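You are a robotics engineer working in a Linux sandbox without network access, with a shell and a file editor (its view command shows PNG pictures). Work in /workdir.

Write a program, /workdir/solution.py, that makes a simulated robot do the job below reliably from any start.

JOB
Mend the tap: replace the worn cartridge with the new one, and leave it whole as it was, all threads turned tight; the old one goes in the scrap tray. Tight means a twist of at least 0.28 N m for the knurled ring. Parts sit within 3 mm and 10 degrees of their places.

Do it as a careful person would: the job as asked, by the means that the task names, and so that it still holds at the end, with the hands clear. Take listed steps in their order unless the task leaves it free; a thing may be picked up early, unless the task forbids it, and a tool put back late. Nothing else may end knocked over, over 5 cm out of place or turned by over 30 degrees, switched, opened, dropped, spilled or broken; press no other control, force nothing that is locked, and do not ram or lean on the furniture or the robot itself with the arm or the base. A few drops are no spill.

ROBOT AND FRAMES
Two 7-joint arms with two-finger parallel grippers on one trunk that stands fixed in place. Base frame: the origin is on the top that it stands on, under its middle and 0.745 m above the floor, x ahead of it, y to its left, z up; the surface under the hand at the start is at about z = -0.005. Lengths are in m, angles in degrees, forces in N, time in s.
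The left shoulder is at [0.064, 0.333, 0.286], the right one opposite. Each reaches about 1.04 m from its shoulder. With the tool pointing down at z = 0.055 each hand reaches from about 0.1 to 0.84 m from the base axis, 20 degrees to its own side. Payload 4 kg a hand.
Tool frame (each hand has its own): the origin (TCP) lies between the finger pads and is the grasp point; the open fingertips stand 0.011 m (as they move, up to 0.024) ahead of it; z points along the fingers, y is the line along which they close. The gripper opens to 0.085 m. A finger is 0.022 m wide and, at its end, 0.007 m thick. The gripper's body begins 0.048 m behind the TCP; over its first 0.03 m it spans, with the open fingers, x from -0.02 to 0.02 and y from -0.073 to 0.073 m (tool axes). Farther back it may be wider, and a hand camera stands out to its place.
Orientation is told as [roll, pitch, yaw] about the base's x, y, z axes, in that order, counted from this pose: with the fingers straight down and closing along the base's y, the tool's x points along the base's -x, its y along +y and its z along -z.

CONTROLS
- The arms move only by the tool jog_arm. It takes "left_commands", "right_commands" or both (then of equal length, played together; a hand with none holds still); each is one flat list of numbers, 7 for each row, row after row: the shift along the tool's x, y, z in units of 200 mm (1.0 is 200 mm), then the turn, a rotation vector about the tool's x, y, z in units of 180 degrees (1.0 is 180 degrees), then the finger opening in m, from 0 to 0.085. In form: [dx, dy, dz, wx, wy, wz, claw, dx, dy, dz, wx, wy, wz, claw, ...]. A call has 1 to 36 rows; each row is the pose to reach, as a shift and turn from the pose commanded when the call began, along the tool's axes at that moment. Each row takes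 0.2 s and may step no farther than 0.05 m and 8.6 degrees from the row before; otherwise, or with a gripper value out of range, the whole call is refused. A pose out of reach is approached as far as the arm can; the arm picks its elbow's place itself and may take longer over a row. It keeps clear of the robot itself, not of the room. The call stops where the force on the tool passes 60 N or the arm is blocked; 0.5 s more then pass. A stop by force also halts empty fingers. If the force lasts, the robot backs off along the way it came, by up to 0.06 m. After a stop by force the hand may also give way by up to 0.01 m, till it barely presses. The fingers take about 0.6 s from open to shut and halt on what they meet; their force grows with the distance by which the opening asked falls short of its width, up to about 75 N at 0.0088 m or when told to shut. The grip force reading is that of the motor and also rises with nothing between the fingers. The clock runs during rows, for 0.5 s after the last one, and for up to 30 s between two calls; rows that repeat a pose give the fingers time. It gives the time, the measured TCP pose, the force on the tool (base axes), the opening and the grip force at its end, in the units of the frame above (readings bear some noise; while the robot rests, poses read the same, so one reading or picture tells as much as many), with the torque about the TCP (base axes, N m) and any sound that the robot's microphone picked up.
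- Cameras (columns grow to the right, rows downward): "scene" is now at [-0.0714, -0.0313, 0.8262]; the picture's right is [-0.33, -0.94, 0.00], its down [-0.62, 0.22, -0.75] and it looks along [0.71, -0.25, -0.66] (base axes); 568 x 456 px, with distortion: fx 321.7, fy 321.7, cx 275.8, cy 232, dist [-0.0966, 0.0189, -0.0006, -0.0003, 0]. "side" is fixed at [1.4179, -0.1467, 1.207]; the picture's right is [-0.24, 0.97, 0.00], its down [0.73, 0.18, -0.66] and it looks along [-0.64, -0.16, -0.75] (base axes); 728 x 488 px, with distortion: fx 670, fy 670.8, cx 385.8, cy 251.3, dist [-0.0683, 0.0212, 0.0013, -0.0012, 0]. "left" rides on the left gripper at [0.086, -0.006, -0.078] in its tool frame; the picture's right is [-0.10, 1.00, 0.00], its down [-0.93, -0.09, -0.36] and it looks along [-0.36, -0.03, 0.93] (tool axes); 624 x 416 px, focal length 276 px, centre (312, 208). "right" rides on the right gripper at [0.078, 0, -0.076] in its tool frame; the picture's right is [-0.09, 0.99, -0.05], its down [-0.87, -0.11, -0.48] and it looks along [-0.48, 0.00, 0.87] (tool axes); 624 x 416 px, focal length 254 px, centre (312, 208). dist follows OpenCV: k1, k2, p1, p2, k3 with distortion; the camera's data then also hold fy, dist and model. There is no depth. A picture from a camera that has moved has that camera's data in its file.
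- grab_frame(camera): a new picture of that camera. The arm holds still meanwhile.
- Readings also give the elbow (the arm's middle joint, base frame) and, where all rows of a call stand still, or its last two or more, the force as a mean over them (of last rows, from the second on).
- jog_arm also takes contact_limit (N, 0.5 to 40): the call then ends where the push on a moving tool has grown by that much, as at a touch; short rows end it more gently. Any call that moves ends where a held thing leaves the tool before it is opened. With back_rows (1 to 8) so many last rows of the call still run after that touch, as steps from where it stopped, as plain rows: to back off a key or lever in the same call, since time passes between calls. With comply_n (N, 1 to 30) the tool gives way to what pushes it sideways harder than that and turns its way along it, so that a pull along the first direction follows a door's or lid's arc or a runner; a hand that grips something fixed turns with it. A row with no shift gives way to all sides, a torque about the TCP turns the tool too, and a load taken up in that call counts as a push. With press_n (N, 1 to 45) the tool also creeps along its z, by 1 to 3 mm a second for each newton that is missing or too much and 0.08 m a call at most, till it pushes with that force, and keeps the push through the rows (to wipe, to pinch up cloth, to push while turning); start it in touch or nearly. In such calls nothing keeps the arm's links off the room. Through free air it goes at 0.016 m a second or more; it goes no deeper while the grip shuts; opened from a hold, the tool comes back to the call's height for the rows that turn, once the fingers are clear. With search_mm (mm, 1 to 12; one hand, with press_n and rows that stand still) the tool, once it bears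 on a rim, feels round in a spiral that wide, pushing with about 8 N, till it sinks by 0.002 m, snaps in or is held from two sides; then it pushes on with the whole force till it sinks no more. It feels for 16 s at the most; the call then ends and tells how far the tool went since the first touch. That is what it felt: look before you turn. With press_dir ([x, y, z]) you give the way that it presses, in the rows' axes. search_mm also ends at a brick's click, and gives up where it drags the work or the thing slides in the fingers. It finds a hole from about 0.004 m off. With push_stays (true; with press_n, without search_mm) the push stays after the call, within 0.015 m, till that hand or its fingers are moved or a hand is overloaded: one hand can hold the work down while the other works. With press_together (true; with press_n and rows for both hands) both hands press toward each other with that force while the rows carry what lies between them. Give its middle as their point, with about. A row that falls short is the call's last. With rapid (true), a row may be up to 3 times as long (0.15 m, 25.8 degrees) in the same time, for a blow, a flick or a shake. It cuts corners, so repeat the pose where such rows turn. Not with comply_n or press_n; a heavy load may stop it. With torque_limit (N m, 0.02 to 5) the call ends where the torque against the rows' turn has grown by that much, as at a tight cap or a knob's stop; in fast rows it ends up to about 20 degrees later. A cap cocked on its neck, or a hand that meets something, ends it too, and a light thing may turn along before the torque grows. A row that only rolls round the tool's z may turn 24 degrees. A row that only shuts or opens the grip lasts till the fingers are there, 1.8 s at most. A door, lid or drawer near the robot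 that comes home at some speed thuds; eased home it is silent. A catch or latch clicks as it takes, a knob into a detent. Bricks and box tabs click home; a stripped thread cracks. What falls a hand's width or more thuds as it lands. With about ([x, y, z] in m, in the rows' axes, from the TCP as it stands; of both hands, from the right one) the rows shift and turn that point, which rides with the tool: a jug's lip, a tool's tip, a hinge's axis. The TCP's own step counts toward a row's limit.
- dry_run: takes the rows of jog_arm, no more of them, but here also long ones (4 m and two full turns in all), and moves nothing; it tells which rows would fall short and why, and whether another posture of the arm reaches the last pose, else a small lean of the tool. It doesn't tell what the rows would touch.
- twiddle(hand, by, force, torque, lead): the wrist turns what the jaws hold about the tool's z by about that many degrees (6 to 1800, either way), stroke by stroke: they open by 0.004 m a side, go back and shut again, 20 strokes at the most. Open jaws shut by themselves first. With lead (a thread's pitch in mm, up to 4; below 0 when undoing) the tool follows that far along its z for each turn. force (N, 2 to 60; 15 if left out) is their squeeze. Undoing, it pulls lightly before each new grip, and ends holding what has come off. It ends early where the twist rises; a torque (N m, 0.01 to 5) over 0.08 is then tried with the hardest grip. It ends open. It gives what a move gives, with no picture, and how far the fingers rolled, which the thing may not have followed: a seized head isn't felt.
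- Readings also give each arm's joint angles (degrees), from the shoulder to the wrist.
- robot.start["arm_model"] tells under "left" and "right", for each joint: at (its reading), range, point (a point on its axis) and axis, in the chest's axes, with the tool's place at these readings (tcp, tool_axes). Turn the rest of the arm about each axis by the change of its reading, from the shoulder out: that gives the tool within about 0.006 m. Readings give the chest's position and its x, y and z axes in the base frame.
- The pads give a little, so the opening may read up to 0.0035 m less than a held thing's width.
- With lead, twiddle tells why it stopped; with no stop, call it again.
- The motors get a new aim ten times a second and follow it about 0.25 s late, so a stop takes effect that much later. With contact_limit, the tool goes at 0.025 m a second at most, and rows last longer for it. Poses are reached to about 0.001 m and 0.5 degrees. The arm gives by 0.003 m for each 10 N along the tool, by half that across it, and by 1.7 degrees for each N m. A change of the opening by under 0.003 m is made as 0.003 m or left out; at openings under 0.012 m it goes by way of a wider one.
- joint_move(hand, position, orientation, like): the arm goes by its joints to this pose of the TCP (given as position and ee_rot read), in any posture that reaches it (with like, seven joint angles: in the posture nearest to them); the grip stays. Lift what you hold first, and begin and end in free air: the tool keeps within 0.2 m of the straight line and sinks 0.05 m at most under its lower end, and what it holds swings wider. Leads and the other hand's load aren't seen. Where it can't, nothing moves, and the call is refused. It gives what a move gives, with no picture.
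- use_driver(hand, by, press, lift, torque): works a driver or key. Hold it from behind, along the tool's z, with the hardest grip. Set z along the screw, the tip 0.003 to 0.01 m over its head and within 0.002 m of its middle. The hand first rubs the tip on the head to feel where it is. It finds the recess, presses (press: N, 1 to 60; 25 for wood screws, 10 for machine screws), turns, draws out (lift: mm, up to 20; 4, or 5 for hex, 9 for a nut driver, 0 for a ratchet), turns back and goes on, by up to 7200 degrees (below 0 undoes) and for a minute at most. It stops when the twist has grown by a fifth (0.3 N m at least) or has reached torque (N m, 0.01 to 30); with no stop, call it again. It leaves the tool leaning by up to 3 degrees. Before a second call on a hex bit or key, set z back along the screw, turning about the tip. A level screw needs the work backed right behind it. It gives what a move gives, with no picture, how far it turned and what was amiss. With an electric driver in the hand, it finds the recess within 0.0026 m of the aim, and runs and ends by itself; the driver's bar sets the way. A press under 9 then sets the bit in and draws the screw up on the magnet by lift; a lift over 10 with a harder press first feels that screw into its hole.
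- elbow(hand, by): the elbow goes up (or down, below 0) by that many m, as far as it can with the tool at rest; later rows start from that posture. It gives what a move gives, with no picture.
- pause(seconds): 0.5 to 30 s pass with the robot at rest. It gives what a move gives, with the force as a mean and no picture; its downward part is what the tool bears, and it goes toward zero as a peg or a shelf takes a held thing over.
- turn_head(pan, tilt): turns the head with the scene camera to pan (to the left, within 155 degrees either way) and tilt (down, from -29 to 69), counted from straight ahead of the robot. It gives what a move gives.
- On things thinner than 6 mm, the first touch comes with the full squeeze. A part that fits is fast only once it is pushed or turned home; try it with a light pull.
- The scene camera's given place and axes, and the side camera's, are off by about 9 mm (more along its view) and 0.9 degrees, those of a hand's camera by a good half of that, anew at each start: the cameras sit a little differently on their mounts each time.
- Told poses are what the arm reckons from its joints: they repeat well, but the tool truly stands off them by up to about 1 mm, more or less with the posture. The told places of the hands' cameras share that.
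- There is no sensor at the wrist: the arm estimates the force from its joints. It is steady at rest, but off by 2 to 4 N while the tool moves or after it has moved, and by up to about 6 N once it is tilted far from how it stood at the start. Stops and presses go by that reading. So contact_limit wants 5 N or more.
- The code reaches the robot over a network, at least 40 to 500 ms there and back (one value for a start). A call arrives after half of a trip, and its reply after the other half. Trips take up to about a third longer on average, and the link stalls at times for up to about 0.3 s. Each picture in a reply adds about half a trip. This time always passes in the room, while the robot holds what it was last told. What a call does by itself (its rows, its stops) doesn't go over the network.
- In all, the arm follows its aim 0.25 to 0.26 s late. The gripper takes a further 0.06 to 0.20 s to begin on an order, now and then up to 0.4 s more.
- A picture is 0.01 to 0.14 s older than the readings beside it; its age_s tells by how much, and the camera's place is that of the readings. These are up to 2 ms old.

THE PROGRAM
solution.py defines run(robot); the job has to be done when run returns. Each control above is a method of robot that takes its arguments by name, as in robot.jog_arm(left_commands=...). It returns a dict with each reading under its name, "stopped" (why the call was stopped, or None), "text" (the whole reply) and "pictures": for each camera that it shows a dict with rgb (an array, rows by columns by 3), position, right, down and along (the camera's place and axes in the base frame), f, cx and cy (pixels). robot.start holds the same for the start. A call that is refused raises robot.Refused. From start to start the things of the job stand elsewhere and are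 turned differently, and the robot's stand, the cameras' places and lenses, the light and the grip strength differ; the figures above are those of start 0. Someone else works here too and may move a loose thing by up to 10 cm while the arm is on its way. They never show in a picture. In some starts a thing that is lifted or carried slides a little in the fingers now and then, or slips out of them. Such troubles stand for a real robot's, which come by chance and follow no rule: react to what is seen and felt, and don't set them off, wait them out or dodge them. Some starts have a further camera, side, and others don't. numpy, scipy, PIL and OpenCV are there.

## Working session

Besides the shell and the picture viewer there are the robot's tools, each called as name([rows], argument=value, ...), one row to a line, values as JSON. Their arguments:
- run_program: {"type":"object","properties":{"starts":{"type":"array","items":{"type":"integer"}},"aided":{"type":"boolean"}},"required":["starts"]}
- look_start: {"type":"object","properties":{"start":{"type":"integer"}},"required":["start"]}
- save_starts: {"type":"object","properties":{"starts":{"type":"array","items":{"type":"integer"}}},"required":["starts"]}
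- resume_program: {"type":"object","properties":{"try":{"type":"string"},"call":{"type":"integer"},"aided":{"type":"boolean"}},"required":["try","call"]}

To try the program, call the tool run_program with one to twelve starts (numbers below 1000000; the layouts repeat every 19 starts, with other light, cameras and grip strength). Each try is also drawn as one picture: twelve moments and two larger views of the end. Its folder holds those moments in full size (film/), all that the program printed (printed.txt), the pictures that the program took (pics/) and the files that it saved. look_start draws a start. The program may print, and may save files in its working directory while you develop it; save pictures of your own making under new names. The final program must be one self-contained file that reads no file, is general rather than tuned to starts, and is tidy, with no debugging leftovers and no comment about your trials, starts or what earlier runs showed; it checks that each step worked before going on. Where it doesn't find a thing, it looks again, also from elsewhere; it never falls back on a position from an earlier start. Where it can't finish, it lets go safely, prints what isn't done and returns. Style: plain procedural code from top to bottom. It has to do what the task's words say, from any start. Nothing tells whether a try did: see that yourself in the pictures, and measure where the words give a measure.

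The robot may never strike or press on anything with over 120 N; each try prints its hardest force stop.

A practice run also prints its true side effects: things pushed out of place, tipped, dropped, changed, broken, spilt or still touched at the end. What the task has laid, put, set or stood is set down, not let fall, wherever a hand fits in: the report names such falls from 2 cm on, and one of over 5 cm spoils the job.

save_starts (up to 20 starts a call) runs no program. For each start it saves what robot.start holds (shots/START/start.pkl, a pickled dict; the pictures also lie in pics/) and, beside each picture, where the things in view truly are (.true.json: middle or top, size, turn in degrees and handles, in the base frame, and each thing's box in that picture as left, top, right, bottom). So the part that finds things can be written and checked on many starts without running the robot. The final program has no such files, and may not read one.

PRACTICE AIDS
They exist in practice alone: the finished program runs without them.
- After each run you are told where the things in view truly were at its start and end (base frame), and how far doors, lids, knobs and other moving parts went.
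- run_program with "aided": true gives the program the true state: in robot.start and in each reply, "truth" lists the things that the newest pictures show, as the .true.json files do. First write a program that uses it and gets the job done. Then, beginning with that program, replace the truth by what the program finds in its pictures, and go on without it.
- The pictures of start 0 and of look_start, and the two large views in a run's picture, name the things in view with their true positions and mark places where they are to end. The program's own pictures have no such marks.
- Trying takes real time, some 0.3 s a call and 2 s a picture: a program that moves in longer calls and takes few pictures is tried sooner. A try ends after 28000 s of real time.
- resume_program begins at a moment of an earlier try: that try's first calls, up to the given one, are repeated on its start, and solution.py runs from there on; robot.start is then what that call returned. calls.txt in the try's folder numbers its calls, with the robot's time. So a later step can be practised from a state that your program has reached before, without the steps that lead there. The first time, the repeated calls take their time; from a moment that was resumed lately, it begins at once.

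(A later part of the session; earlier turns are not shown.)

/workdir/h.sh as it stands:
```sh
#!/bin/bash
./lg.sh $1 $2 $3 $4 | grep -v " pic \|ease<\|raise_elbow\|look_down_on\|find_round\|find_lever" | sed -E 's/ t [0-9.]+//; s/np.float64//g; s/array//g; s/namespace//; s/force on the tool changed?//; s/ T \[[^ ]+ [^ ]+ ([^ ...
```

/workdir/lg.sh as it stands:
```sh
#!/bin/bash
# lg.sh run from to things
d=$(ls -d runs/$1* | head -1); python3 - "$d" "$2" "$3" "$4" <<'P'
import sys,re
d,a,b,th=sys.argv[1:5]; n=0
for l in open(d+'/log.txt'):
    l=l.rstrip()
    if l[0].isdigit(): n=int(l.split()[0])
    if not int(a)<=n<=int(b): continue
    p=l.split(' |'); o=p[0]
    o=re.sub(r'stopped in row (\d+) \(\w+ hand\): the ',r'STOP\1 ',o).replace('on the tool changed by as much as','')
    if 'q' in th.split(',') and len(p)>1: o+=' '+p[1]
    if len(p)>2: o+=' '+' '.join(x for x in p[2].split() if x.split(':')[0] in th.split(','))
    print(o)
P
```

run_program(starts=[134,135,136,137,138,139,140,141,142,143,144,145], aided=true)

```text
start 134: the program ran to its end; ended at 849 s after 434 calls; force stops 0; side effects: none; picture: runs/041_start134/film.png
truly, at the start (base frame, m): new cartridge middle [0.773, -0.265, 0.033], turned -171.0 degrees; chrome dome middle [0.601, -0.33, 0.12], turned 44.0 degrees; tap lever middle [0.623, -0.353, 0.146], turned 44.0 degrees; scrap tray top [0.715, -0.166, 0.002], turned -43.0 degrees; tap leaflet middle [0.366, -0.099, 0.13], turned 39.0 degrees; mixer tap middle [0.625, -0.354, 0.054], turned 44.0 degrees; tap repair board middle [0.619, -0.368, -0.005], turned 56.0 degrees
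truly, at the end (base frame, m): new cartridge middle [0.603, -0.331, 0.11], turned 44.0 degrees; chrome dome middle [0.602, -0.33, 0.12], turned -171.0 degrees; tap lever middle [0.624, -0.352, 0.146], turned 45.0 degrees; worn cartridge middle [0.716, -0.164, 0.037], turned -165.0 degrees; scrap tray top [0.715, -0.166, 0.002], turned -43.0 degrees; mixer tap middle [0.626, -0.354, 0.054], turned 44.0 degrees; tap repair board middle [0.62, -0.368, -0.005], turned 56.0 degrees; scrap tray middle [0.715, -0.166, 0.009], turned -43.0 degrees; tap leaflet middle [0.366, -0.099, 0.13], turned 39.0 degrees
The tap is mended, and the worn cartridge is in the tray. [434]

start 135: the program ran to its end; ended at 816 s after 497 calls; force stops 0; side effects: none; picture: runs/041_start135/film.png
truly, at the start (base frame, m): new cartridge middle [0.576, 0.22, 0.039], turned 103.0 degrees; chrome dome middle [0.423, -0.022, 0.123], turned 100.0 degrees; tap lever middle [0.453, -0.017, 0.148], turned 100.0 degrees; scrap tray top [0.356, 0.231, 0.009], turned 79.0 degrees; mixer tap middle [0.456, -0.016, 0.059], turned 100.0 degrees; scrap tray middle [0.356, 0.231, 0.016], turned 79.0 degrees; tap leaflet middle [0.154, 0.057, 0.121], turned 91.0 degrees; tap repair board middle [0.455, -0.016, 0.002], turned 90.0 degrees
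truly, at the end (base frame, m): new cartridge middle [0.425, -0.021, 0.113], turned 100.0 degrees; chrome dome middle [0.423, -0.022, 0.123], turned 67.0 degrees; tap lever middle [0.453, -0.016, 0.148], turned 101.0 degrees; worn cartridge middle [0.355, 0.23, 0.043], turned -9.0 degrees; scrap tray top [0.356, 0.231, 0.009], turned 79.0 degrees; mixer tap middle [0.456, -0.016, 0.059], turned 100.0 degrees; tap repair board middle [0.456, -0.016, 0.002], turned 90.0 degrees; tap leaflet middle [0.154, 0.057, 0.121], turned 91.0 degrees; scrap tray middle [0.356, 0.231, 0.016], turned 79.0 degrees
The tap is mended, and the worn cartridge is in the tray. [497]

start 136: the program ran to its end; ended at 724 s after 391 calls; force stops 0; side effects: none; picture: runs/041_start136/film.png
truly, at the start (base frame, m): new cartridge middle [0.658, -0.179, 0.038], turned 135.0 degrees; chrome dome middle [0.405, -0.3, 0.125], turned 41.0 degrees; tap lever middle [0.425, -0.324, 0.151], turned 41.0 degrees; scrap tray top [0.556, -0.153, 0.007], turned 35.0 degrees; tap leaflet middle [0.303, -0.08, 0.128], turned 34.0 degrees; mixer tap middle [0.427, -0.326, 0.059], turned 41.0 degrees; tap repair board middle [0.415, -0.35, 0.0], turned 37.0 degrees
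truly, at the end (base frame, m): new cartridge middle [0.406, -0.301, 0.115], turned 41.0 degrees; chrome dome middle [0.405, -0.3, 0.125], turned 163.0 degrees; tap lever middle [0.426, -0.324, 0.151], turned 41.0 degrees; worn cartridge middle [0.556, -0.152, 0.042], turned -161.0 degrees; scrap tray top [0.556, -0.153, 0.007], turned 35.0 degrees; mixer tap middle [0.427, -0.326, 0.059], turned 41.0 degrees; tap repair board middle [0.416, -0.35, 0.0], turned 37.0 degrees; tap leaflet middle [0.303, -0.08, 0.128], turned 34.0 degrees; scrap tray middle [0.556, -0.153, 0.014], turned 35.0 degrees
The tap is mended, and the worn cartridge is in the tray. [391]

start 137: the program ran to its end; ended at 739 s after 441 calls; force stops 0; side effects: none; picture: runs/041_start137/film.png
truly, at the start (base frame, m): new cartridge middle [0.748, -0.273, 0.037], turned 46.0 degrees; chrome dome middle [0.561, -0.305, 0.122], turned 45.0 degrees; tap lever middle [0.583, -0.327, 0.148], turned 45.0 degrees; scrap tray top [0.748, -0.139, 0.007], turned 62.0 degrees; tap leaflet middle [0.348, -0.044, 0.138], turned 61.0 degrees
truly, at the end (base frame, m): new cartridge middle [0.563, -0.307, 0.112], turned 44.0 degrees; chrome dome middle [0.562, -0.306, 0.122], turned 168.0 degrees; tap lever middle [0.584, -0.328, 0.148], turned 45.0 degrees; worn cartridge middle [0.75, -0.137, 0.041], turned -165.0 degrees; scrap tray top [0.749, -0.139, 0.007], turned 62.0 degrees; mixer tap middle [0.585, -0.33, 0.057], turned 44.0 degrees; tap repair board middle [0.566, -0.348, -0.001], turned 48.0 degrees; tap leaflet middle [0.348, -0.044, 0.138], turned 61.0 degrees; scrap tray middle [0.749, -0.139, 0.014], turned 62.0 degrees
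The tap is mended, and the worn cartridge is in the tray. [441]

start 138: the program ran to its end; ended at 799 s after 497 calls; force stops 0; side effects: none; picture: runs/041_start138/film.png
truly, at the start (base frame, m): new cartridge middle [0.603, 0.009, 0.032], turned 114.0 degrees; chrome dome middle [0.506, -0.113, 0.121], turned 78.0 degrees; tap lever middle [0.537, -0.12, 0.147], turned 78.0 degrees; scrap tray top [0.515, 0.108, 0.0], turned -75.0 degrees; tap leaflet middle [0.232, 0.046, 0.127], turned 68.0 degrees; mixer tap middle [0.54, -0.121, 0.054], turned 78.0 degrees; tap repair board middle [0.547, -0.139, -0.007], turned 76.0 degrees; scrap tray middle [0.515, 0.108, 0.007], turned -75.0 degrees
truly, at the end (base frame, m): new cartridge middle [0.509, -0.113, 0.11], turned 77.0 degrees; chrome dome middle [0.507, -0.113, 0.121], turned -161.0 degrees; tap lever middle [0.539, -0.12, 0.147], turned 78.0 degrees; worn cartridge middle [0.513, 0.11, 0.036], turned -139.0 degrees; scrap tray top [0.515, 0.108, 0.0], turned -75.0 degrees; mixer tap middle [0.541, -0.12, 0.054], turned 78.0 degrees; tap repair board middle [0.547, -0.139, -0.007], turned 76.0 degrees; scrap tray middle [0.515, 0.108, 0.007], turned -75.0 degrees; tap leaflet middle [0.232, 0.046, 0.127], turned 68.0 degrees
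The tap is mended, and the worn cartridge is in the tray. [497]

start 139: the program ran to its end; ended at 1268 s after 686 calls; force stops 0; side effects: none; picture: runs/041_start139/film.png
truly, at the start (base frame, m): new cartridge middle [0.664, -0.264, 0.041], turned 91.0 degrees; chrome dome middle [0.414, -0.356, 0.132], turned 45.0 degrees; tap lever middle [0.438, -0.379, 0.16], turned 45.0 degrees; scrap tray top [0.589, -0.134, 0.008], turned 139.0 degrees; tap leaflet middle [0.258, -0.067, 0.125], turned 62.0 degrees; mixer tap middle [0.439, -0.381, 0.063], turned 45.0 degrees; tap repair board middle [0.453, -0.366, 0.0], turned 44.0 degrees; scrap tray middle [0.589, -0.134, 0.015], turned 139.0 degrees
truly, at the end (base frame, m): new cartridge middle [0.417, -0.358, 0.122], turned 46.0 degrees; chrome dome middle [0.416, -0.357, 0.132], turned 166.0 degrees; tap lever middle [0.44, -0.381, 0.16], turned 45.0 degrees; worn cartridge middle [0.589, -0.133, 0.045], turned -159.0 degrees; scrap tray top [0.591, -0.135, 0.008], turned 140.0 degrees; mixer tap middle [0.442, -0.383, 0.063], turned 45.0 degrees; tap repair board middle [0.455, -0.367, 0.0], turned 44.0 degrees; tap leaflet middle [0.258, -0.067, 0.125], turned 62.0 degrees; scrap tray middle [0.591, -0.135, 0.015], turned 140.0 degrees
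Trying to put the lever on: the lever slipped. [594]
The tap is mended, and the worn cartridge is in the tray. [686]

start 140: the program ran to its end; ended at 768 s after 452 calls; force stops 0; side effects: none; picture: runs/041_start140/film.png
truly, at the start (base frame, m): new cartridge middle [0.417, 0.47, 0.041], turned 71.0 degrees; chrome dome middle [0.405, 0.245, 0.125], turned 123.0 degrees; tap lever middle [0.43, 0.262, 0.15], turned 123.0 degrees; scrap tray top [0.223, 0.402, 0.01], turned -120.0 degrees; tap leaflet middle [0.264, 0.022, 0.128], turned 130.0 degrees; mixer tap middle [0.432, 0.263, 0.061], turned 123.0 degrees; tap repair board middle [0.463, 0.262, 0.003], turned 132.0 degrees; scrap tray middle [0.223, 0.402, 0.017], turned -120.0 degrees
truly, at the end (base frame, m): new cartridge middle [0.405, 0.246, 0.115], turned 122.0 degrees; chrome dome middle [0.404, 0.245, 0.125], turned 83.0 degrees; tap lever middle [0.43, 0.262, 0.15], turned 122.0 degrees; worn cartridge middle [0.216, 0.4, 0.044], turned 22.0 degrees; scrap tray top [0.223, 0.402, 0.01], turned -120.0 degrees; mixer tap middle [0.432, 0.263, 0.061], turned 122.0 degrees; tap repair board middle [0.464, 0.263, 0.003], turned 132.0 degrees; scrap tray middle [0.223, 0.402, 0.017], turned -120.0 degrees; tap leaflet middle [0.264, 0.022, 0.128], turned 130.0 degrees
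The tap is mended, and the worn cartridge is in the tray. [452]

start 141: the program ran to its end; ended at 327 s after 169 calls; force stops 3, the hardest at 80 N; side effects: mixer was pushed out of place; picture: runs/041_start141/film.png
truly, at the start (base frame, m): new cartridge middle [0.68, 0.117, 0.042], turned 131.0 degrees; chrome dome middle [0.446, -0.078, 0.13], turned 80.0 degrees; tap lever middle [0.478, -0.083, 0.156], turned 80.0 degrees; scrap tray top [0.538, 0.115, 0.01], turned -120.0 degrees; mixer tap middle [0.48, -0.083, 0.063], turned 80.0 degrees; tap leaflet middle [0.193, 0.039, 0.131], turned 83.0 degrees; tap repair board middle [0.508, -0.079, 0.003], turned 79.0 degrees; scrap tray middle [0.538, 0.115, 0.017], turned -120.0 degrees
truly, at the end (base frame, m): new cartridge middle [0.68, 0.117, 0.042], turned 131.0 degrees; knurled ring middle [0.456, -0.366, 0.13], turned -33.0 degrees; chrome dome middle [0.428, 0.133, 0.017], turned -129.0 degrees; tap lever middle [0.441, -0.256, 0.02], turned 79.0 degrees; worn cartridge middle [0.456, -0.363, 0.126], turned 177.0 degrees; scrap tray top [0.538, 0.115, 0.01], turned -120.0 degrees; tap repair board middle [0.509, -0.079, 0.003], turned 79.0 degrees; mixer tap middle [0.458, -0.32, 0.077], turned 178.0 degrees; scrap tray middle [0.538, 0.115, 0.017], turned -120.0 degrees
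Trying to take the dome off: the arm was stopped in row 8 (right hand): the force on the tool passed its limit at 77 N (the readings are from after the stop); the commanded pose is now the measured one. [72]
Trying to get clear: the arm was stopped in row 7 (right hand): the force on the tool passed its limit at 73 N (the readings are from after the stop); the commanded pose is now the measured one. [77]
Trying to take the dome off: the arm was stopped in row 7 (right hand): the force on the tool passed its limit at 80 N (the readings are from after the stop); the commanded pose is now the measured one. [82]
Trying to get clear: the arm fell short of a pose. [87]
Trying to unscrew the ring: the tap is not to be found. [111]
Trying to unscrew the ring: the tap is not to be found. [123]
Trying to unscrew the ring: the tap is not to be found. [135]
Trying to unscrew the ring: the tap is not to be found. [146]
Trying to unscrew the ring: the tap is not to be found. [157]
Trying to unscrew the ring: the tap is not to be found. [168]
Not done: unscrew the ring; put the worn cartridge in the tray; put the new cartridge in; screw the ring tight; put the dome on; put the lever on; check the whole tap. [169]

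start 142: the program ran to its end; ended at 775 s after 439 calls; force stops 0; side effects: none; picture: runs/041_start142/film.png
truly, at the start (base frame, m): new cartridge middle [0.621, -0.219, 0.035], turned 168.0 degrees; chrome dome middle [0.423, -0.25, 0.124], turned 41.0 degrees; tap lever middle [0.444, -0.274, 0.15], turned 41.0 degrees; scrap tray top [0.539, -0.024, 0.003], turned -149.0 degrees; mixer tap middle [0.446, -0.276, 0.056], turned 41.0 degrees; scrap tray middle [0.539, -0.024, 0.01], turned -149.0 degrees; tap leaflet middle [0.205, -0.072, 0.124], turned 62.0 degrees; tap repair board middle [0.459, -0.292, -0.004], turned 52.0 degrees
truly, at the end (base frame, m): new cartridge middle [0.421, -0.246, 0.113], turned 43.0 degrees; chrome dome middle [0.42, -0.245, 0.124], turned 152.0 degrees; tap lever middle [0.442, -0.269, 0.15], turned 43.0 degrees; worn cartridge middle [0.54, -0.022, 0.039], turned -166.0 degrees; scrap tray top [0.54, -0.024, 0.003], turned -149.0 degrees; mixer tap middle [0.444, -0.271, 0.056], turned 42.0 degrees; tap repair board middle [0.46, -0.292, -0.004], turned 52.0 degrees; tap leaflet middle [0.205, -0.072, 0.124], turned 62.0 degrees; scrap tray middle [0.54, -0.024, 0.01], turned -149.0 degrees
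The tap is mended, and the worn cartridge is in the tray. [439]

start 143: the program ran to its end; ended at 988 s after 588 calls; force stops 0; side effects: none; picture: runs/041_start143/film.png
truly, at the start (base frame, m): new cartridge middle [0.713, 0.048, 0.035], turned -65.0 degrees; chrome dome middle [0.497, -0.096, 0.121], turned 70.0 degrees; tap lever middle [0.526, -0.106, 0.147], turned 70.0 degrees; scrap tray top [0.597, 0.095, 0.004], turned -83.0 degrees; tap leaflet middle [0.231, -0.022, 0.117], turned 79.0 degrees; scrap tray middle [0.597, 0.095, 0.011], turned -83.0 degrees; mixer tap middle [0.529, -0.107, 0.056], turned 70.0 degrees
truly, at the end (base frame, m): new cartridge middle [0.5, -0.096, 0.111], turned 70.0 degrees; chrome dome middle [0.498, -0.096, 0.121], turned -104.0 degrees; tap lever middle [0.528, -0.106, 0.147], turned 70.0 degrees; worn cartridge middle [0.598, 0.096, 0.039], turned -144.0 degrees; scrap tray top [0.598, 0.094, 0.004], turned -83.0 degrees; mixer tap middle [0.53, -0.107, 0.056], turned 70.0 degrees; tap repair board middle [0.554, -0.134, -0.003], turned 76.0 degrees; tap leaflet middle [0.231, -0.022, 0.117], turned 79.0 degrees; scrap tray middle [0.598, 0.094, 0.011], turned -83.0 degrees
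Trying to take the dome off: the dome slipped. [95]
Trying to take the dome off: the fingers missed the dome. [138]
The tap is mended, and the worn cartridge is in the tray. [588]

start 144: the program ran to its end; ended at 787 s after 431 calls; force stops 0; side effects: none; picture: runs/041_start144/film.png
truly, at the start (base frame, m): new cartridge middle [0.626, -0.351, 0.037], turned 28.0 degrees; chrome dome middle [0.353, -0.412, 0.129], turned 46.0 degrees; tap lever middle [0.377, -0.435, 0.157], turned 46.0 degrees; scrap tray top [0.515, -0.238, 0.004], turned 47.0 degrees; tap leaflet middle [0.283, -0.109, 0.129], turned 42.0 degrees; scrap tray middle [0.515, -0.238, 0.011], turned 47.0 degrees; mixer tap middle [0.379, -0.437, 0.059], turned 46.0 degrees; tap repair board middle [0.395, -0.47, -0.003], turned 37.0 degrees
truly, at the end (base frame, m): new cartridge middle [0.354, -0.413, 0.119], turned 45.0 degrees; chrome dome middle [0.353, -0.413, 0.129], turned 178.0 degrees; tap lever middle [0.377, -0.436, 0.157], turned 46.0 degrees; worn cartridge middle [0.514, -0.237, 0.041], turned -170.0 degrees; scrap tray top [0.515, -0.239, 0.004], turned 47.0 degrees; mixer tap middle [0.379, -0.438, 0.059], turned 46.0 degrees; tap repair board middle [0.396, -0.471, -0.003], turned 37.0 degrees; scrap tray middle [0.515, -0.239, 0.011], turned 47.0 degrees; tap leaflet middle [0.283, -0.109, 0.129], turned 42.0 degrees
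The tap is mended, and the worn cartridge is in the tray. [431]

start 145: the program ran to its end; ended at 845 s after 456 calls; force stops 0; side effects: none; picture: runs/041_start145/film.png
truly, at the start (base frame, m): new cartridge middle [0.62, 0.225, 0.043], turned 19.0 degrees; chrome dome middle [0.542, 0.034, 0.134], turned 94.0 degrees; tap lever middle [0.575, 0.037, 0.162], turned 94.0 degrees; scrap tray top [0.484, 0.226, 0.01], turned -172.0 degrees; tap leaflet middle [0.246, 0.025, 0.136], turned 97.0 degrees; mixer tap middle [0.577, 0.037, 0.065], turned 94.0 degrees
truly, at the end (base frame, m): new cartridge middle [0.544, 0.034, 0.124], turned 94.0 degrees; chrome dome middle [0.543, 0.034, 0.134], turned 47.0 degrees; tap lever middle [0.576, 0.037, 0.162], turned 94.0 degrees; worn cartridge middle [0.485, 0.226, 0.047], turned -14.0 degrees; scrap tray top [0.484, 0.226, 0.01], turned -172.0 degrees; mixer tap middle [0.579, 0.037, 0.065], turned 94.0 degrees; tap repair board middle [0.588, 0.038, 0.003], turned 94.0 degrees; scrap tray middle [0.484, 0.226, 0.017], turned -172.0 degrees; tap leaflet middle [0.246, 0.025, 0.136], turned 97.0 degrees
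The tap is mended, and the worn cartridge is in the tray. [456]
```

```bash
cd /workdir && ls && cat build.sh && wc -l src/*.py && ./h.sh 041_start141 45 95 chro,mixe
```

```text
build.sh
dev.py
e1.py
e2.py
e3.py
e4.py
e5.py
e6.py
e7.py
e8.py
e9.py
ed.py
final.py
g.sh
h.sh
lg.sh
lib0.py
mkres.py
mont.py
old
pics
pm.py
pv.py
runs
shots
sm.py
solution.py
src
start0
t1.py
t10.py
t11.py
t12.py
t13.py
t14.py
t15.py
t16.py
t17.py
t18.py
t19.py
t2.py
t20.py
t21.py
t22.py
t23.py
t24.py
t25.py
t26.py
t27.py
t28.py
t29.py
t3.py
t30.py
t31.py
t32.py
t33.py
t34.py
t35.py
t36.py
t37.py
t38.py
t4.py
t5.py
t6.py
t7.py
t8.py
t9.py
tmp
#!/bin/bash
# build.sh [final] | build.sh dev [extra.py]
cd /workdir; cat src/motion.py src/seeing0.py src/seeing1.py src/seeing2.py src/seeing3.py src/seeing4.py src/job.py > final.py
if [ "$1" = final ]; then cp final.py solution.py; else cat final.py src/debug.py $2 > solution.py; fi
python3 -c "import solution" && wc -l final.py; awk 'length>120{print FILENAME": "FNR" too long"}' final.py
   69 src/debug.py
  962 src/job.py
  462 src/motion.py
   42 src/seeing0.py
   51 src/seeing1.py
  110 src/seeing2.py
  154 src/seeing3.py
  132 src/seeing4.py
 1982 total
45 slide<pull<draw_out [444.8 -80.0 169.0] [-0.2 0.1 170.3] F [-2.5 -2.2 2.3] T0.09 w 40.5 STOP7  {'heard': 'pop'} chro:445,-80,130/80/0 mixe:479,-86,63/80/0
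47 slide<pull<draw_out [445.9 -78.8 187.3] [-0.1 0.0 170.3] F [0.0 -0.1 -0.9] T-0.12 w 40.5   chro:445,-80,130/80/0 mixe:479,-86,63/80/0
## free_place ('lever', ([ 0.4198, -0.2503]))
48 move<rise<travel [445.9 -79.1 231.1] [-0.1 0.0 170.3] F [-1.7 -1.3 -2.8] T-0.18 w 40.5   chro:445,-80,130/80/0 mixe:479,-86,63/80/0
49 move<travel<hover [419.4 -250.5 231.0] [0.2 0.1 170.2] F [-0.5 -0.4 -1.5] T0.09 w 40.5   chro:445,-80,130/80/0 mixe:479,-86,63/80/0
50 move<set_down<park [419.2 -250.6 52.9] [0.2 0.1 170.3] F [-1.7 -1.1 -2.9] T0.05 w 40.5   chro:445,-80,130/80/0 mixe:479,-86,63/80/0
51 slide<creep<touch_down [419.4 -250.3 32.3] [0.2 0.1 170.3] F [-1.3 -1.1 0.3] T-0.11 w 40.5 STOP10   chro:445,-80,130/80/0 mixe:479,-86,63/80/0
52 slide<creep<touch_down [419.7 -250.6 32.2] [0.0 0.1 170.4] F [-2.5 -0.6 4.1] T-0.04 w 40.5   chro:445,-80,130/80/0 mixe:479,-86,63/80/0
54 grip<let_go<park [419.7 -250.5 32.3] [0.2 0.1 170.3] F [-1.1 -1.0 -0.6] T-0.09 w 54.7   chro:445,-80,130/80/0 mixe:479,-86,63/80/0
55 slide<let_go<park [419.9 -250.4 72.3] [0.2 0.1 170.3] F [-0.7 -0.9 -0.9] T-0.16 w 54.7   chro:445,-80,130/80/0 mixe:479,-86,63/80/0
## still_there ('lever', np.True_)
## STAGE take the dome off 56 pop
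57 move<rise<travel [419.1 -250.4 231.6] [0.2 0.2 170.3] F [0.4 0.1 -1.5] T0.06 w 54.7   chro:445,-80,130/80/0 mixe:479,-86,63/80/0
58 move<travel<hover [446.4 -78.9 230.9] [0.0 -0.1 170.3] F [-0.9 0.9 -1.3] T0.02 w 54.7   chro:445,-80,130/80/0 mixe:479,-86,63/80/0
## track_slab (place=([ 0.4446, -0.0813]), yaw=(-9.6617), floor=(0.0061), scale=(0.9828))
60 move<take_off<put_aside [445.9 -79.3 230.8] [0.1 -0.2 80.4] F [-1.1 -0.7 -1.2] T0.12 w 61.5   chro:445,-80,130/80/0 mixe:479,-86,63/80/0
61 move<come_over<take_off [444.3 -81.8 174.6] [0.1 -0.2 80.4] F [-1.2 0.5 -0.7] T-0.06 w 61.5   chro:445,-80,130/80/0 mixe:479,-86,63/80/0
62 slide<creep<touch_down [444.8 -81.6 142.8] [0.2 -0.2 80.4] F [-1.8 -0.1 -1.3] T-0.01 w 61.5   chro:445,-80,130/80/0 mixe:479,-86,63/80/0
63 move<move_exactly<squeeze [444.8 -81.6 143.2] [0.1 -0.2 80.4] F [-2.0 -0.2 -1.5] T-0.01 w 61.5   chro:445,-80,130/80/0 mixe:479,-86,63/80/0
64 grip<squeeze<take_off [444.8 -81.6 143.3] [0.1 -0.2 80.4] F [-1.8 -0.2 -1.2] T-0.02 w 47.3   chro:445,-80,130/80/0 mixe:479,-86,63/80/0
65 slide<pull<draw_out [442.9 -81.6 143.2] [0.2 -0.2 80.3] F [-4.9 -0.2 -1.1] T-0.13 w 47.3 STOP6   chro:443,-80,130/80/0 mixe:477,-86,63/80/0
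67 slide<pull<draw_out [443.2 -81.1 143.8] [0.5 -0.2 80.4] F [-3.7 1.4 -7.4] T0.06 w 47.3 STOP7   chro:443,-80,130/80/0 mixe:477,-85,63/80/0
69 slide<pull<draw_out [444.7 -82.0 164.8] [0.0 0.0 80.4] F [-0.7 -0.6 -12.7] T0.02 w 47.3   chro:445,-81,151/80/0 mixe:479,-87,85/80/0
## free_place ('dome', ([ 0.5816, -0.2584]))
70 move<rise<travel [443.6 -81.4 232.7] [0.0 0.0 80.4] F [-0.6 0.2 -13.1] T-0.05 w 47.3   chro:444,-80,219/80/0 mixe:478,-86,153/80/0
71 move<travel<hover [581.8 -258.9 232.6] [0.2 -0.1 -171.8] F [-1.1 -0.2 -14.1] T0.13 w 47.3   chro:580,-259,219/-172/0 mixe:575,-225,152/-171/0
72 move<set_down<park [592.7 -261.6 141.9] [-0.8 2.2 -171.8] F [-0.6 -1.2 -13.8] T0.22 w 47.3 STOP8 force on the tool passed (M) {'stops so far': '1 the hardest at 77 N'} chro:591,-262,
## PRINT Trying to take the dome off: the arm was STOP8 force on the tool passed its limit at 77 N (the readings are from after the stop); the commanded pose is now the measured one.
74 slide<pull<get_clear [592.3 -262.3 186.9] [-0.6 2.3 -171.9] F [-1.2 -0.6 -12.7] T-0.13 w 47.3  {'heard': 'pop' 'stops so far': '1 the hardest at 77 N'} chro:591,-262,177/-172/4 mixe:
## free_place ('dome', ([ 0.5506, -0.3337]))
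75 move<rise<travel [592.6 -261.7 232.1] [-0.6 2.3 -171.9] F [-2.0 -0.4 -13.2] T0.0 w 47.3  {'stops so far': '1 the hardest at 77 N'} chro:591,-262,222/-172/4 mixe:581,-227,156/-171/4
76 move<travel<hover [550.6 -333.9 231.2] [0.3 0.2 -177.6] F [-1.2 -1.8 -14.3] T0.03 w 47.3  {'stops so far': '1 the hardest at 77 N'} chro:549,-334,221/-177/6 mixe:540,-299,155/-176/5
77 move<set_down<park [552.2 -333.3 147.6] [0.0 0.1 -177.8] F [-0.8 -0.5 -8.8] T-0.03 w 47.3 STOP7 force on the tool passed (M) {'stops so far': '2 the hardest at 77 N'} chro:550,-333,1
## PRINT Trying to get clear: the arm was STOP7 force on the tool passed its limit at 73 N (the readings are from after the stop); the commanded pose is now the measured one.
79 slide<pull<get_clear [551.5 -333.1 190.9] [0.1 0.0 -177.7] F [0.1 -0.3 -13.7] T0.0 w 47.3  {'stops so far': '2 the hardest at 77 N'} chro:550,-333,181/-178/6 mixe:541,-298,115/-177/6
## free_place ('dome', ([ 0.4711, -0.3478]))
80 move<rise<travel [551.7 -333.8 230.4] [0.1 0.1 -177.7] F [-1.4 -0.2 -13.8] T-0.17 w 47.3  {'stops so far': '2 the hardest at 77 N'} chro:550,-334,220/-178/6 mixe:541,-299,154/-177/6
81 move<travel<hover [470.7 -347.8 229.3] [-0.1 0.1 176.7] F [-0.7 -0.7 -13.3] T0.08 w 47.3  {'stops so far': '2 the hardest at 77 N'} chro:469,-348,219/177/6 mixe:464,-312,154/178/6
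82 move<set_down<park [475.0 -351.0 155.8] [-1.3 0.9 176.6] F [-2.5 -1.5 -0.7] T0.11 w 47.3 STOP7 force on the tool passed (M) {'stops so far': '3 the hardest at 80 N'} chro:473,-351,14
## PRINT Trying to take the dome off: the arm was STOP7 force on the tool passed its limit at 80 N (the readings are from after the stop); the commanded pose is now the measured one.
84 slide<pull<get_clear [474.6 -350.3 196.3] [-0.8 0.9 176.6] F [-1.6 0.3 -0.8] T-0.17 w 47.3  {'stops so far': '3 the hardest at 80 N'} chro:473,-350,187/177/7 mixe:457,-320,77/178/11
## free_place ('dome', ([ 0.4152, -0.3464]))
85 move<rise<travel [474.3 -350.1 226.9] [-0.8 0.9 176.6] F [-2.2 -1.0 -1.7] T0.09 w 47.3  {'stops so far': '3 the hardest at 80 N'} chro:473,-350,217/177/7 mixe:457,-320,77/178/11
86 move<travel<hover [414.8 -346.0 231.1] [-0.2 0.0 176.6] F [-1.3 -1.2 -2.1] T-0.03 w 47.3  {'stops so far': '3 the hardest at 80 N'} chro:413,-346,222/177/8 mixe:457,-320,77/178/11
87 move<set_down<park [415.2 -346.3 73.2] [-0.2 0.4 176.5] F [-14.9 0.0 49.6] T-0.11 w 47.3  {'stops so far': '3 the hardest at 80 N'} chro:407,-346,66/176/33 mixe:457,-320,77/178/11
## PRINT Trying to get clear: the arm fell short of a pose.
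89 slide<pull<get_clear [414.7 -346.4 72.9] [-0.1 -0.3 176.4] F [-2.1 0.1 1.4] T0.11 w 47.3 STOP13  {'stops so far': '3 the hardest at 80 N'} chro:406,-346,66/176/32 mixe:458,-320,77/17
91 slide<pull<get_clear [415.9 -345.7 117.9] [-0.1 -0.1 176.4] F [-0.4 -0.5 -1.9] T-0.08 w 47.3  {'stops so far': '3 the hardest at 80 N'} chro:408,-345,111/176/33 mixe:458,-320,77/178/
## free_place ('dome', ([0.4346, 0.1399]))
92 move<rise<travel [416.2 -345.7 229.6] [-0.1 -0.1 176.4] F [0.0 0.1 0.1] T-0.29 w 47.3  {'stops so far': '3 the hardest at 80 N'} chro:408,-345,223/176/33 mixe:458,-320,77/178/11
93 move<travel<hover [437.0 140.3 228.3] [-0.3 -0.3 -129.8] F [-0.5 0.3 -1.4] T-0.03 w 47.3  {'stops so far': '3 the hardest at 80 N'} chro:431,134,222/-130/32
94 move<set_down<park [434.6 139.3 52.3] [0.1 -0.1 -129.9] F [-1.0 -0.1 -0.9] T0.07 w 47.3  {'stops so far': '3 the hardest at 80 N'} chro:429,133,46/-130/33
95 slide<creep<touch_down [434.7 139.7 34.3] [0.1 -0.1 -129.9] F [-0.3 -1.1 -1.0] T0.1 w 47.3 STOP11  {'stops so far': '3 the hardest at 80 N'} chro:429,133,28/-130/32
```

```bash
cd /workdir && grep -n "^def \|^class " src/job.py src/motion.py
```

```text
src/job.py:5:def headroom(job, *places):
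src/job.py:11:def rise(job, *places):
src/job.py:19:def travel(job, place, yaw=None, lean=None):
src/job.py:31:def hover(job, place, yaw=None, lean=None):
src/job.py:35:def look(job):
src/job.py:44:def look_down_on(job, place, height=0.3, angle=0):
src/job.py:63:def without(job, view, hulls=()):
src/job.py:68:def standing(job, name, thing):
src/job.py:73:def spot(job, view, name, near, reach):
src/job.py:90:def locate(job, name):
src/job.py:108:def still_there(job, name, thing, slack):
src/job.py:117:def work_yaw(job, way=0):
src/job.py:123:def search_tap(job):
src/job.py:134:def follow_tap(job):
src/job.py:148:def glance(robot, arms):
src/job.py:165:def choose_hand(job, robot):
src/job.py:187:def sound(job, place, z, margin, opening=SHUT):
src/job.py:198:def survey(job):
src/job.py:229:def outline(job, name, thing):
src/job.py:238:def obstacles(job, but=None, above=0.003):
src/job.py:249:def free_place(job, name):
src/job.py:266:def grip_yaws(job, name, thing):
src/job.py:287:def access(job, things, grasp, middle, axes):
src/job.py:300:def open_for(job, part):
src/job.py:304:def grip_place(job, part, place, foot):
src/job.py:309:def hand_pose(grasp, middle, axes):
src/job.py:314:def come_over(job, part, tcp, yaw):
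src/job.py:319:def squeeze(job, part, tcp, yaw):
src/job.py:328:def hold(job, name, yaw):
src/job.py:334:def resting_pose(job, foot):
src/job.py:350:def set_down(job, foot):
src/job.py:362:def park(job):
src/job.py:376:def fetch(job, name):
src/job.py:407:def examine(job, name, place, views, known):
src/job.py:420:def find_fallen(job, name):
src/job.py:443:def grasps(tap, name, pitches, depths):
src/job.py:456:def best_grasps(job, name, middle, axes):
src/job.py:474:def take(arm, grasp, place):
src/job.py:486:def pick_up(job, grasp, middle, axes):
src/job.py:502:def meeting_axes(giver, first, second):
src/job.py:511:def hands_gap(giver, first, second):
src/job.py:526:def plan_relay(job, first):
src/job.py:541:def hand_over(giver, taker, grasp):
src/job.py:554:def turn_over(job, second, third):
src/job.py:576:def stand_up(job, name, middle, axes):
src/job.py:588:def helper_side(job):
src/job.py:593:def hold_tap_down(job):
src/job.py:624:def release_tap(job):
src/job.py:640:def draw_out(job, name):
src/job.py:651:def feel_column(job, tcp):
src/job.py:668:def turn_back(job, tcp, angle):
src/job.py:680:def lifts_off(job):
src/job.py:695:def unscrew(job, tcp):
src/job.py:711:def take_off(job, name):
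src/job.py:737:def put_aside(job, name):
src/job.py:747:def over_tray(job, place):
src/job.py:754:def scrap(job, name):
src/job.py:773:def has_entered(arm, home):
src/job.py:786:def fit_on(job, name, yaw, newtons):
src/job.py:810:def check_seat(job, name):
src/job.py:826:def tighten(job):
src/job.py:844:def screw_down(job):
src/job.py:860:def put_on(job, name):
src/job.py:879:def finish(job):
src/job.py:893:def get_clear(job):
src/job.py:909:def give_up(job):
src/job.py:932:def try_step(job, title, step, *arguments):
src/job.py:949:def run(robot):
src/motion.py:60:class Trouble(Exception):
src/motion.py:64:def altered(record, **changes):
src/motion.py:70:def heading(degrees):
src/motion.py:74:def bearing(vector):
src/motion.py:78:def wrap(angle, period=360.0):
src/motion.py:82:def at(xy, z):
src/motion.py:86:def apart(first, second):
src/motion.py:91:def turn(vector):
src/motion.py:95:def twist_between(first, second):
src/motion.py:99:def between(first, second, share):
src/motion.py:103:def tool_axes(yaw, lean=UPRIGHT):
src/motion.py:108:def yaw_and_lean(frame):
src/motion.py:114:def slant(frame):
src/motion.py:119:def lean_toward(way, degrees):
src/motion.py:124:def box(u, v, z):
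src/motion.py:128:def circle(radius, z, count=12):
src/motion.py:132:def grid(middle, half, cell, z):
src/motion.py:139:def placed(points, xy, z, yaw, scale):
src/motion.py:144:def on_tap(tap, points):
src/motion.py:148:def over_slab(tap, points):
src/motion.py:153:def level(tap, height):
src/motion.py:157:def middle_of(name):
src/motion.py:161:def handle_points(u, v, z):
src/motion.py:167:def corners(name):
src/motion.py:173:def body_points(tap, name, middle, axes):
src/motion.py:178:def tip_length(opening):
src/motion.py:183:def hand_hulls(opening):
src/motion.py:194:def whole_hand(opening):
src/motion.py:203:def hand_points(opening):
src/motion.py:209:def hand_faces(opening):
src/motion.py:213:def clearance(points, opening, place, frame):
src/motion.py:221:def make_arm(robot, hand):
src/motion.py:228:def ask(arm, control, **arguments):
src/motion.py:237:def position(arm):
src/motion.py:241:def pose(arm):
src/motion.py:246:def push(arm, way=DOWN):
src/motion.py:251:def width(arm):
src/motion.py:255:def shoulder(arm):
src/motion.py:259:def outward(arm, place):
src/motion.py:263:def wrist_angle(arm, place, yaw):
src/motion.py:268:def wrist_yaw(arm, place, angle=0.0):
src/motion.py:272:def in_reach(arm, place, frame):
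src/motion.py:277:def wrist_bend(arm, place, frame):
src/motion.py:285:def lean_to_reach(arm, place, yaw=0.0, point=(0, 0, 0), lean=UPRIGHT):
src/motion.py:295:def miss(arm, wanted):
src/motion.py:301:def check_hold(arm):
src/motion.py:312:def jog(arm, poses, **options):
src/motion.py:331:def stand(arm, rows=1, **options):
src/motion.py:335:def grip(arm, opening):
src/motion.py:341:def slide(arm, vector, step, **options):
src/motion.py:346:def shift(arm, rise, step, **options):
src/motion.py:351:def let_go(arm, distance=0.04):
src/motion.py:357:def roll(arm, degrees, step=12, lead=0.0, **options):
src/motion.py:364:def raise_elbow(arm):
src/motion.py:373:def move(arm, place, yaw=None, lean=None, step=0.03, rest=0, **options):
src/motion.py:397:def move_exactly(arm, place, yaw, lean=UPRIGHT):
src/motion.py:406:def high_place(arm, way):
src/motion.py:410:def swing(arm, way):
src/motion.py:426:def creep(arm, way, goal):
src/motion.py:439:def touch_down(arm, lowest):
src/motion.py:443:def press(arm, newtons):
src/motion.py:451:def ease(arm):
src/motion.py:456:def pull(arm, height, newtons):
```

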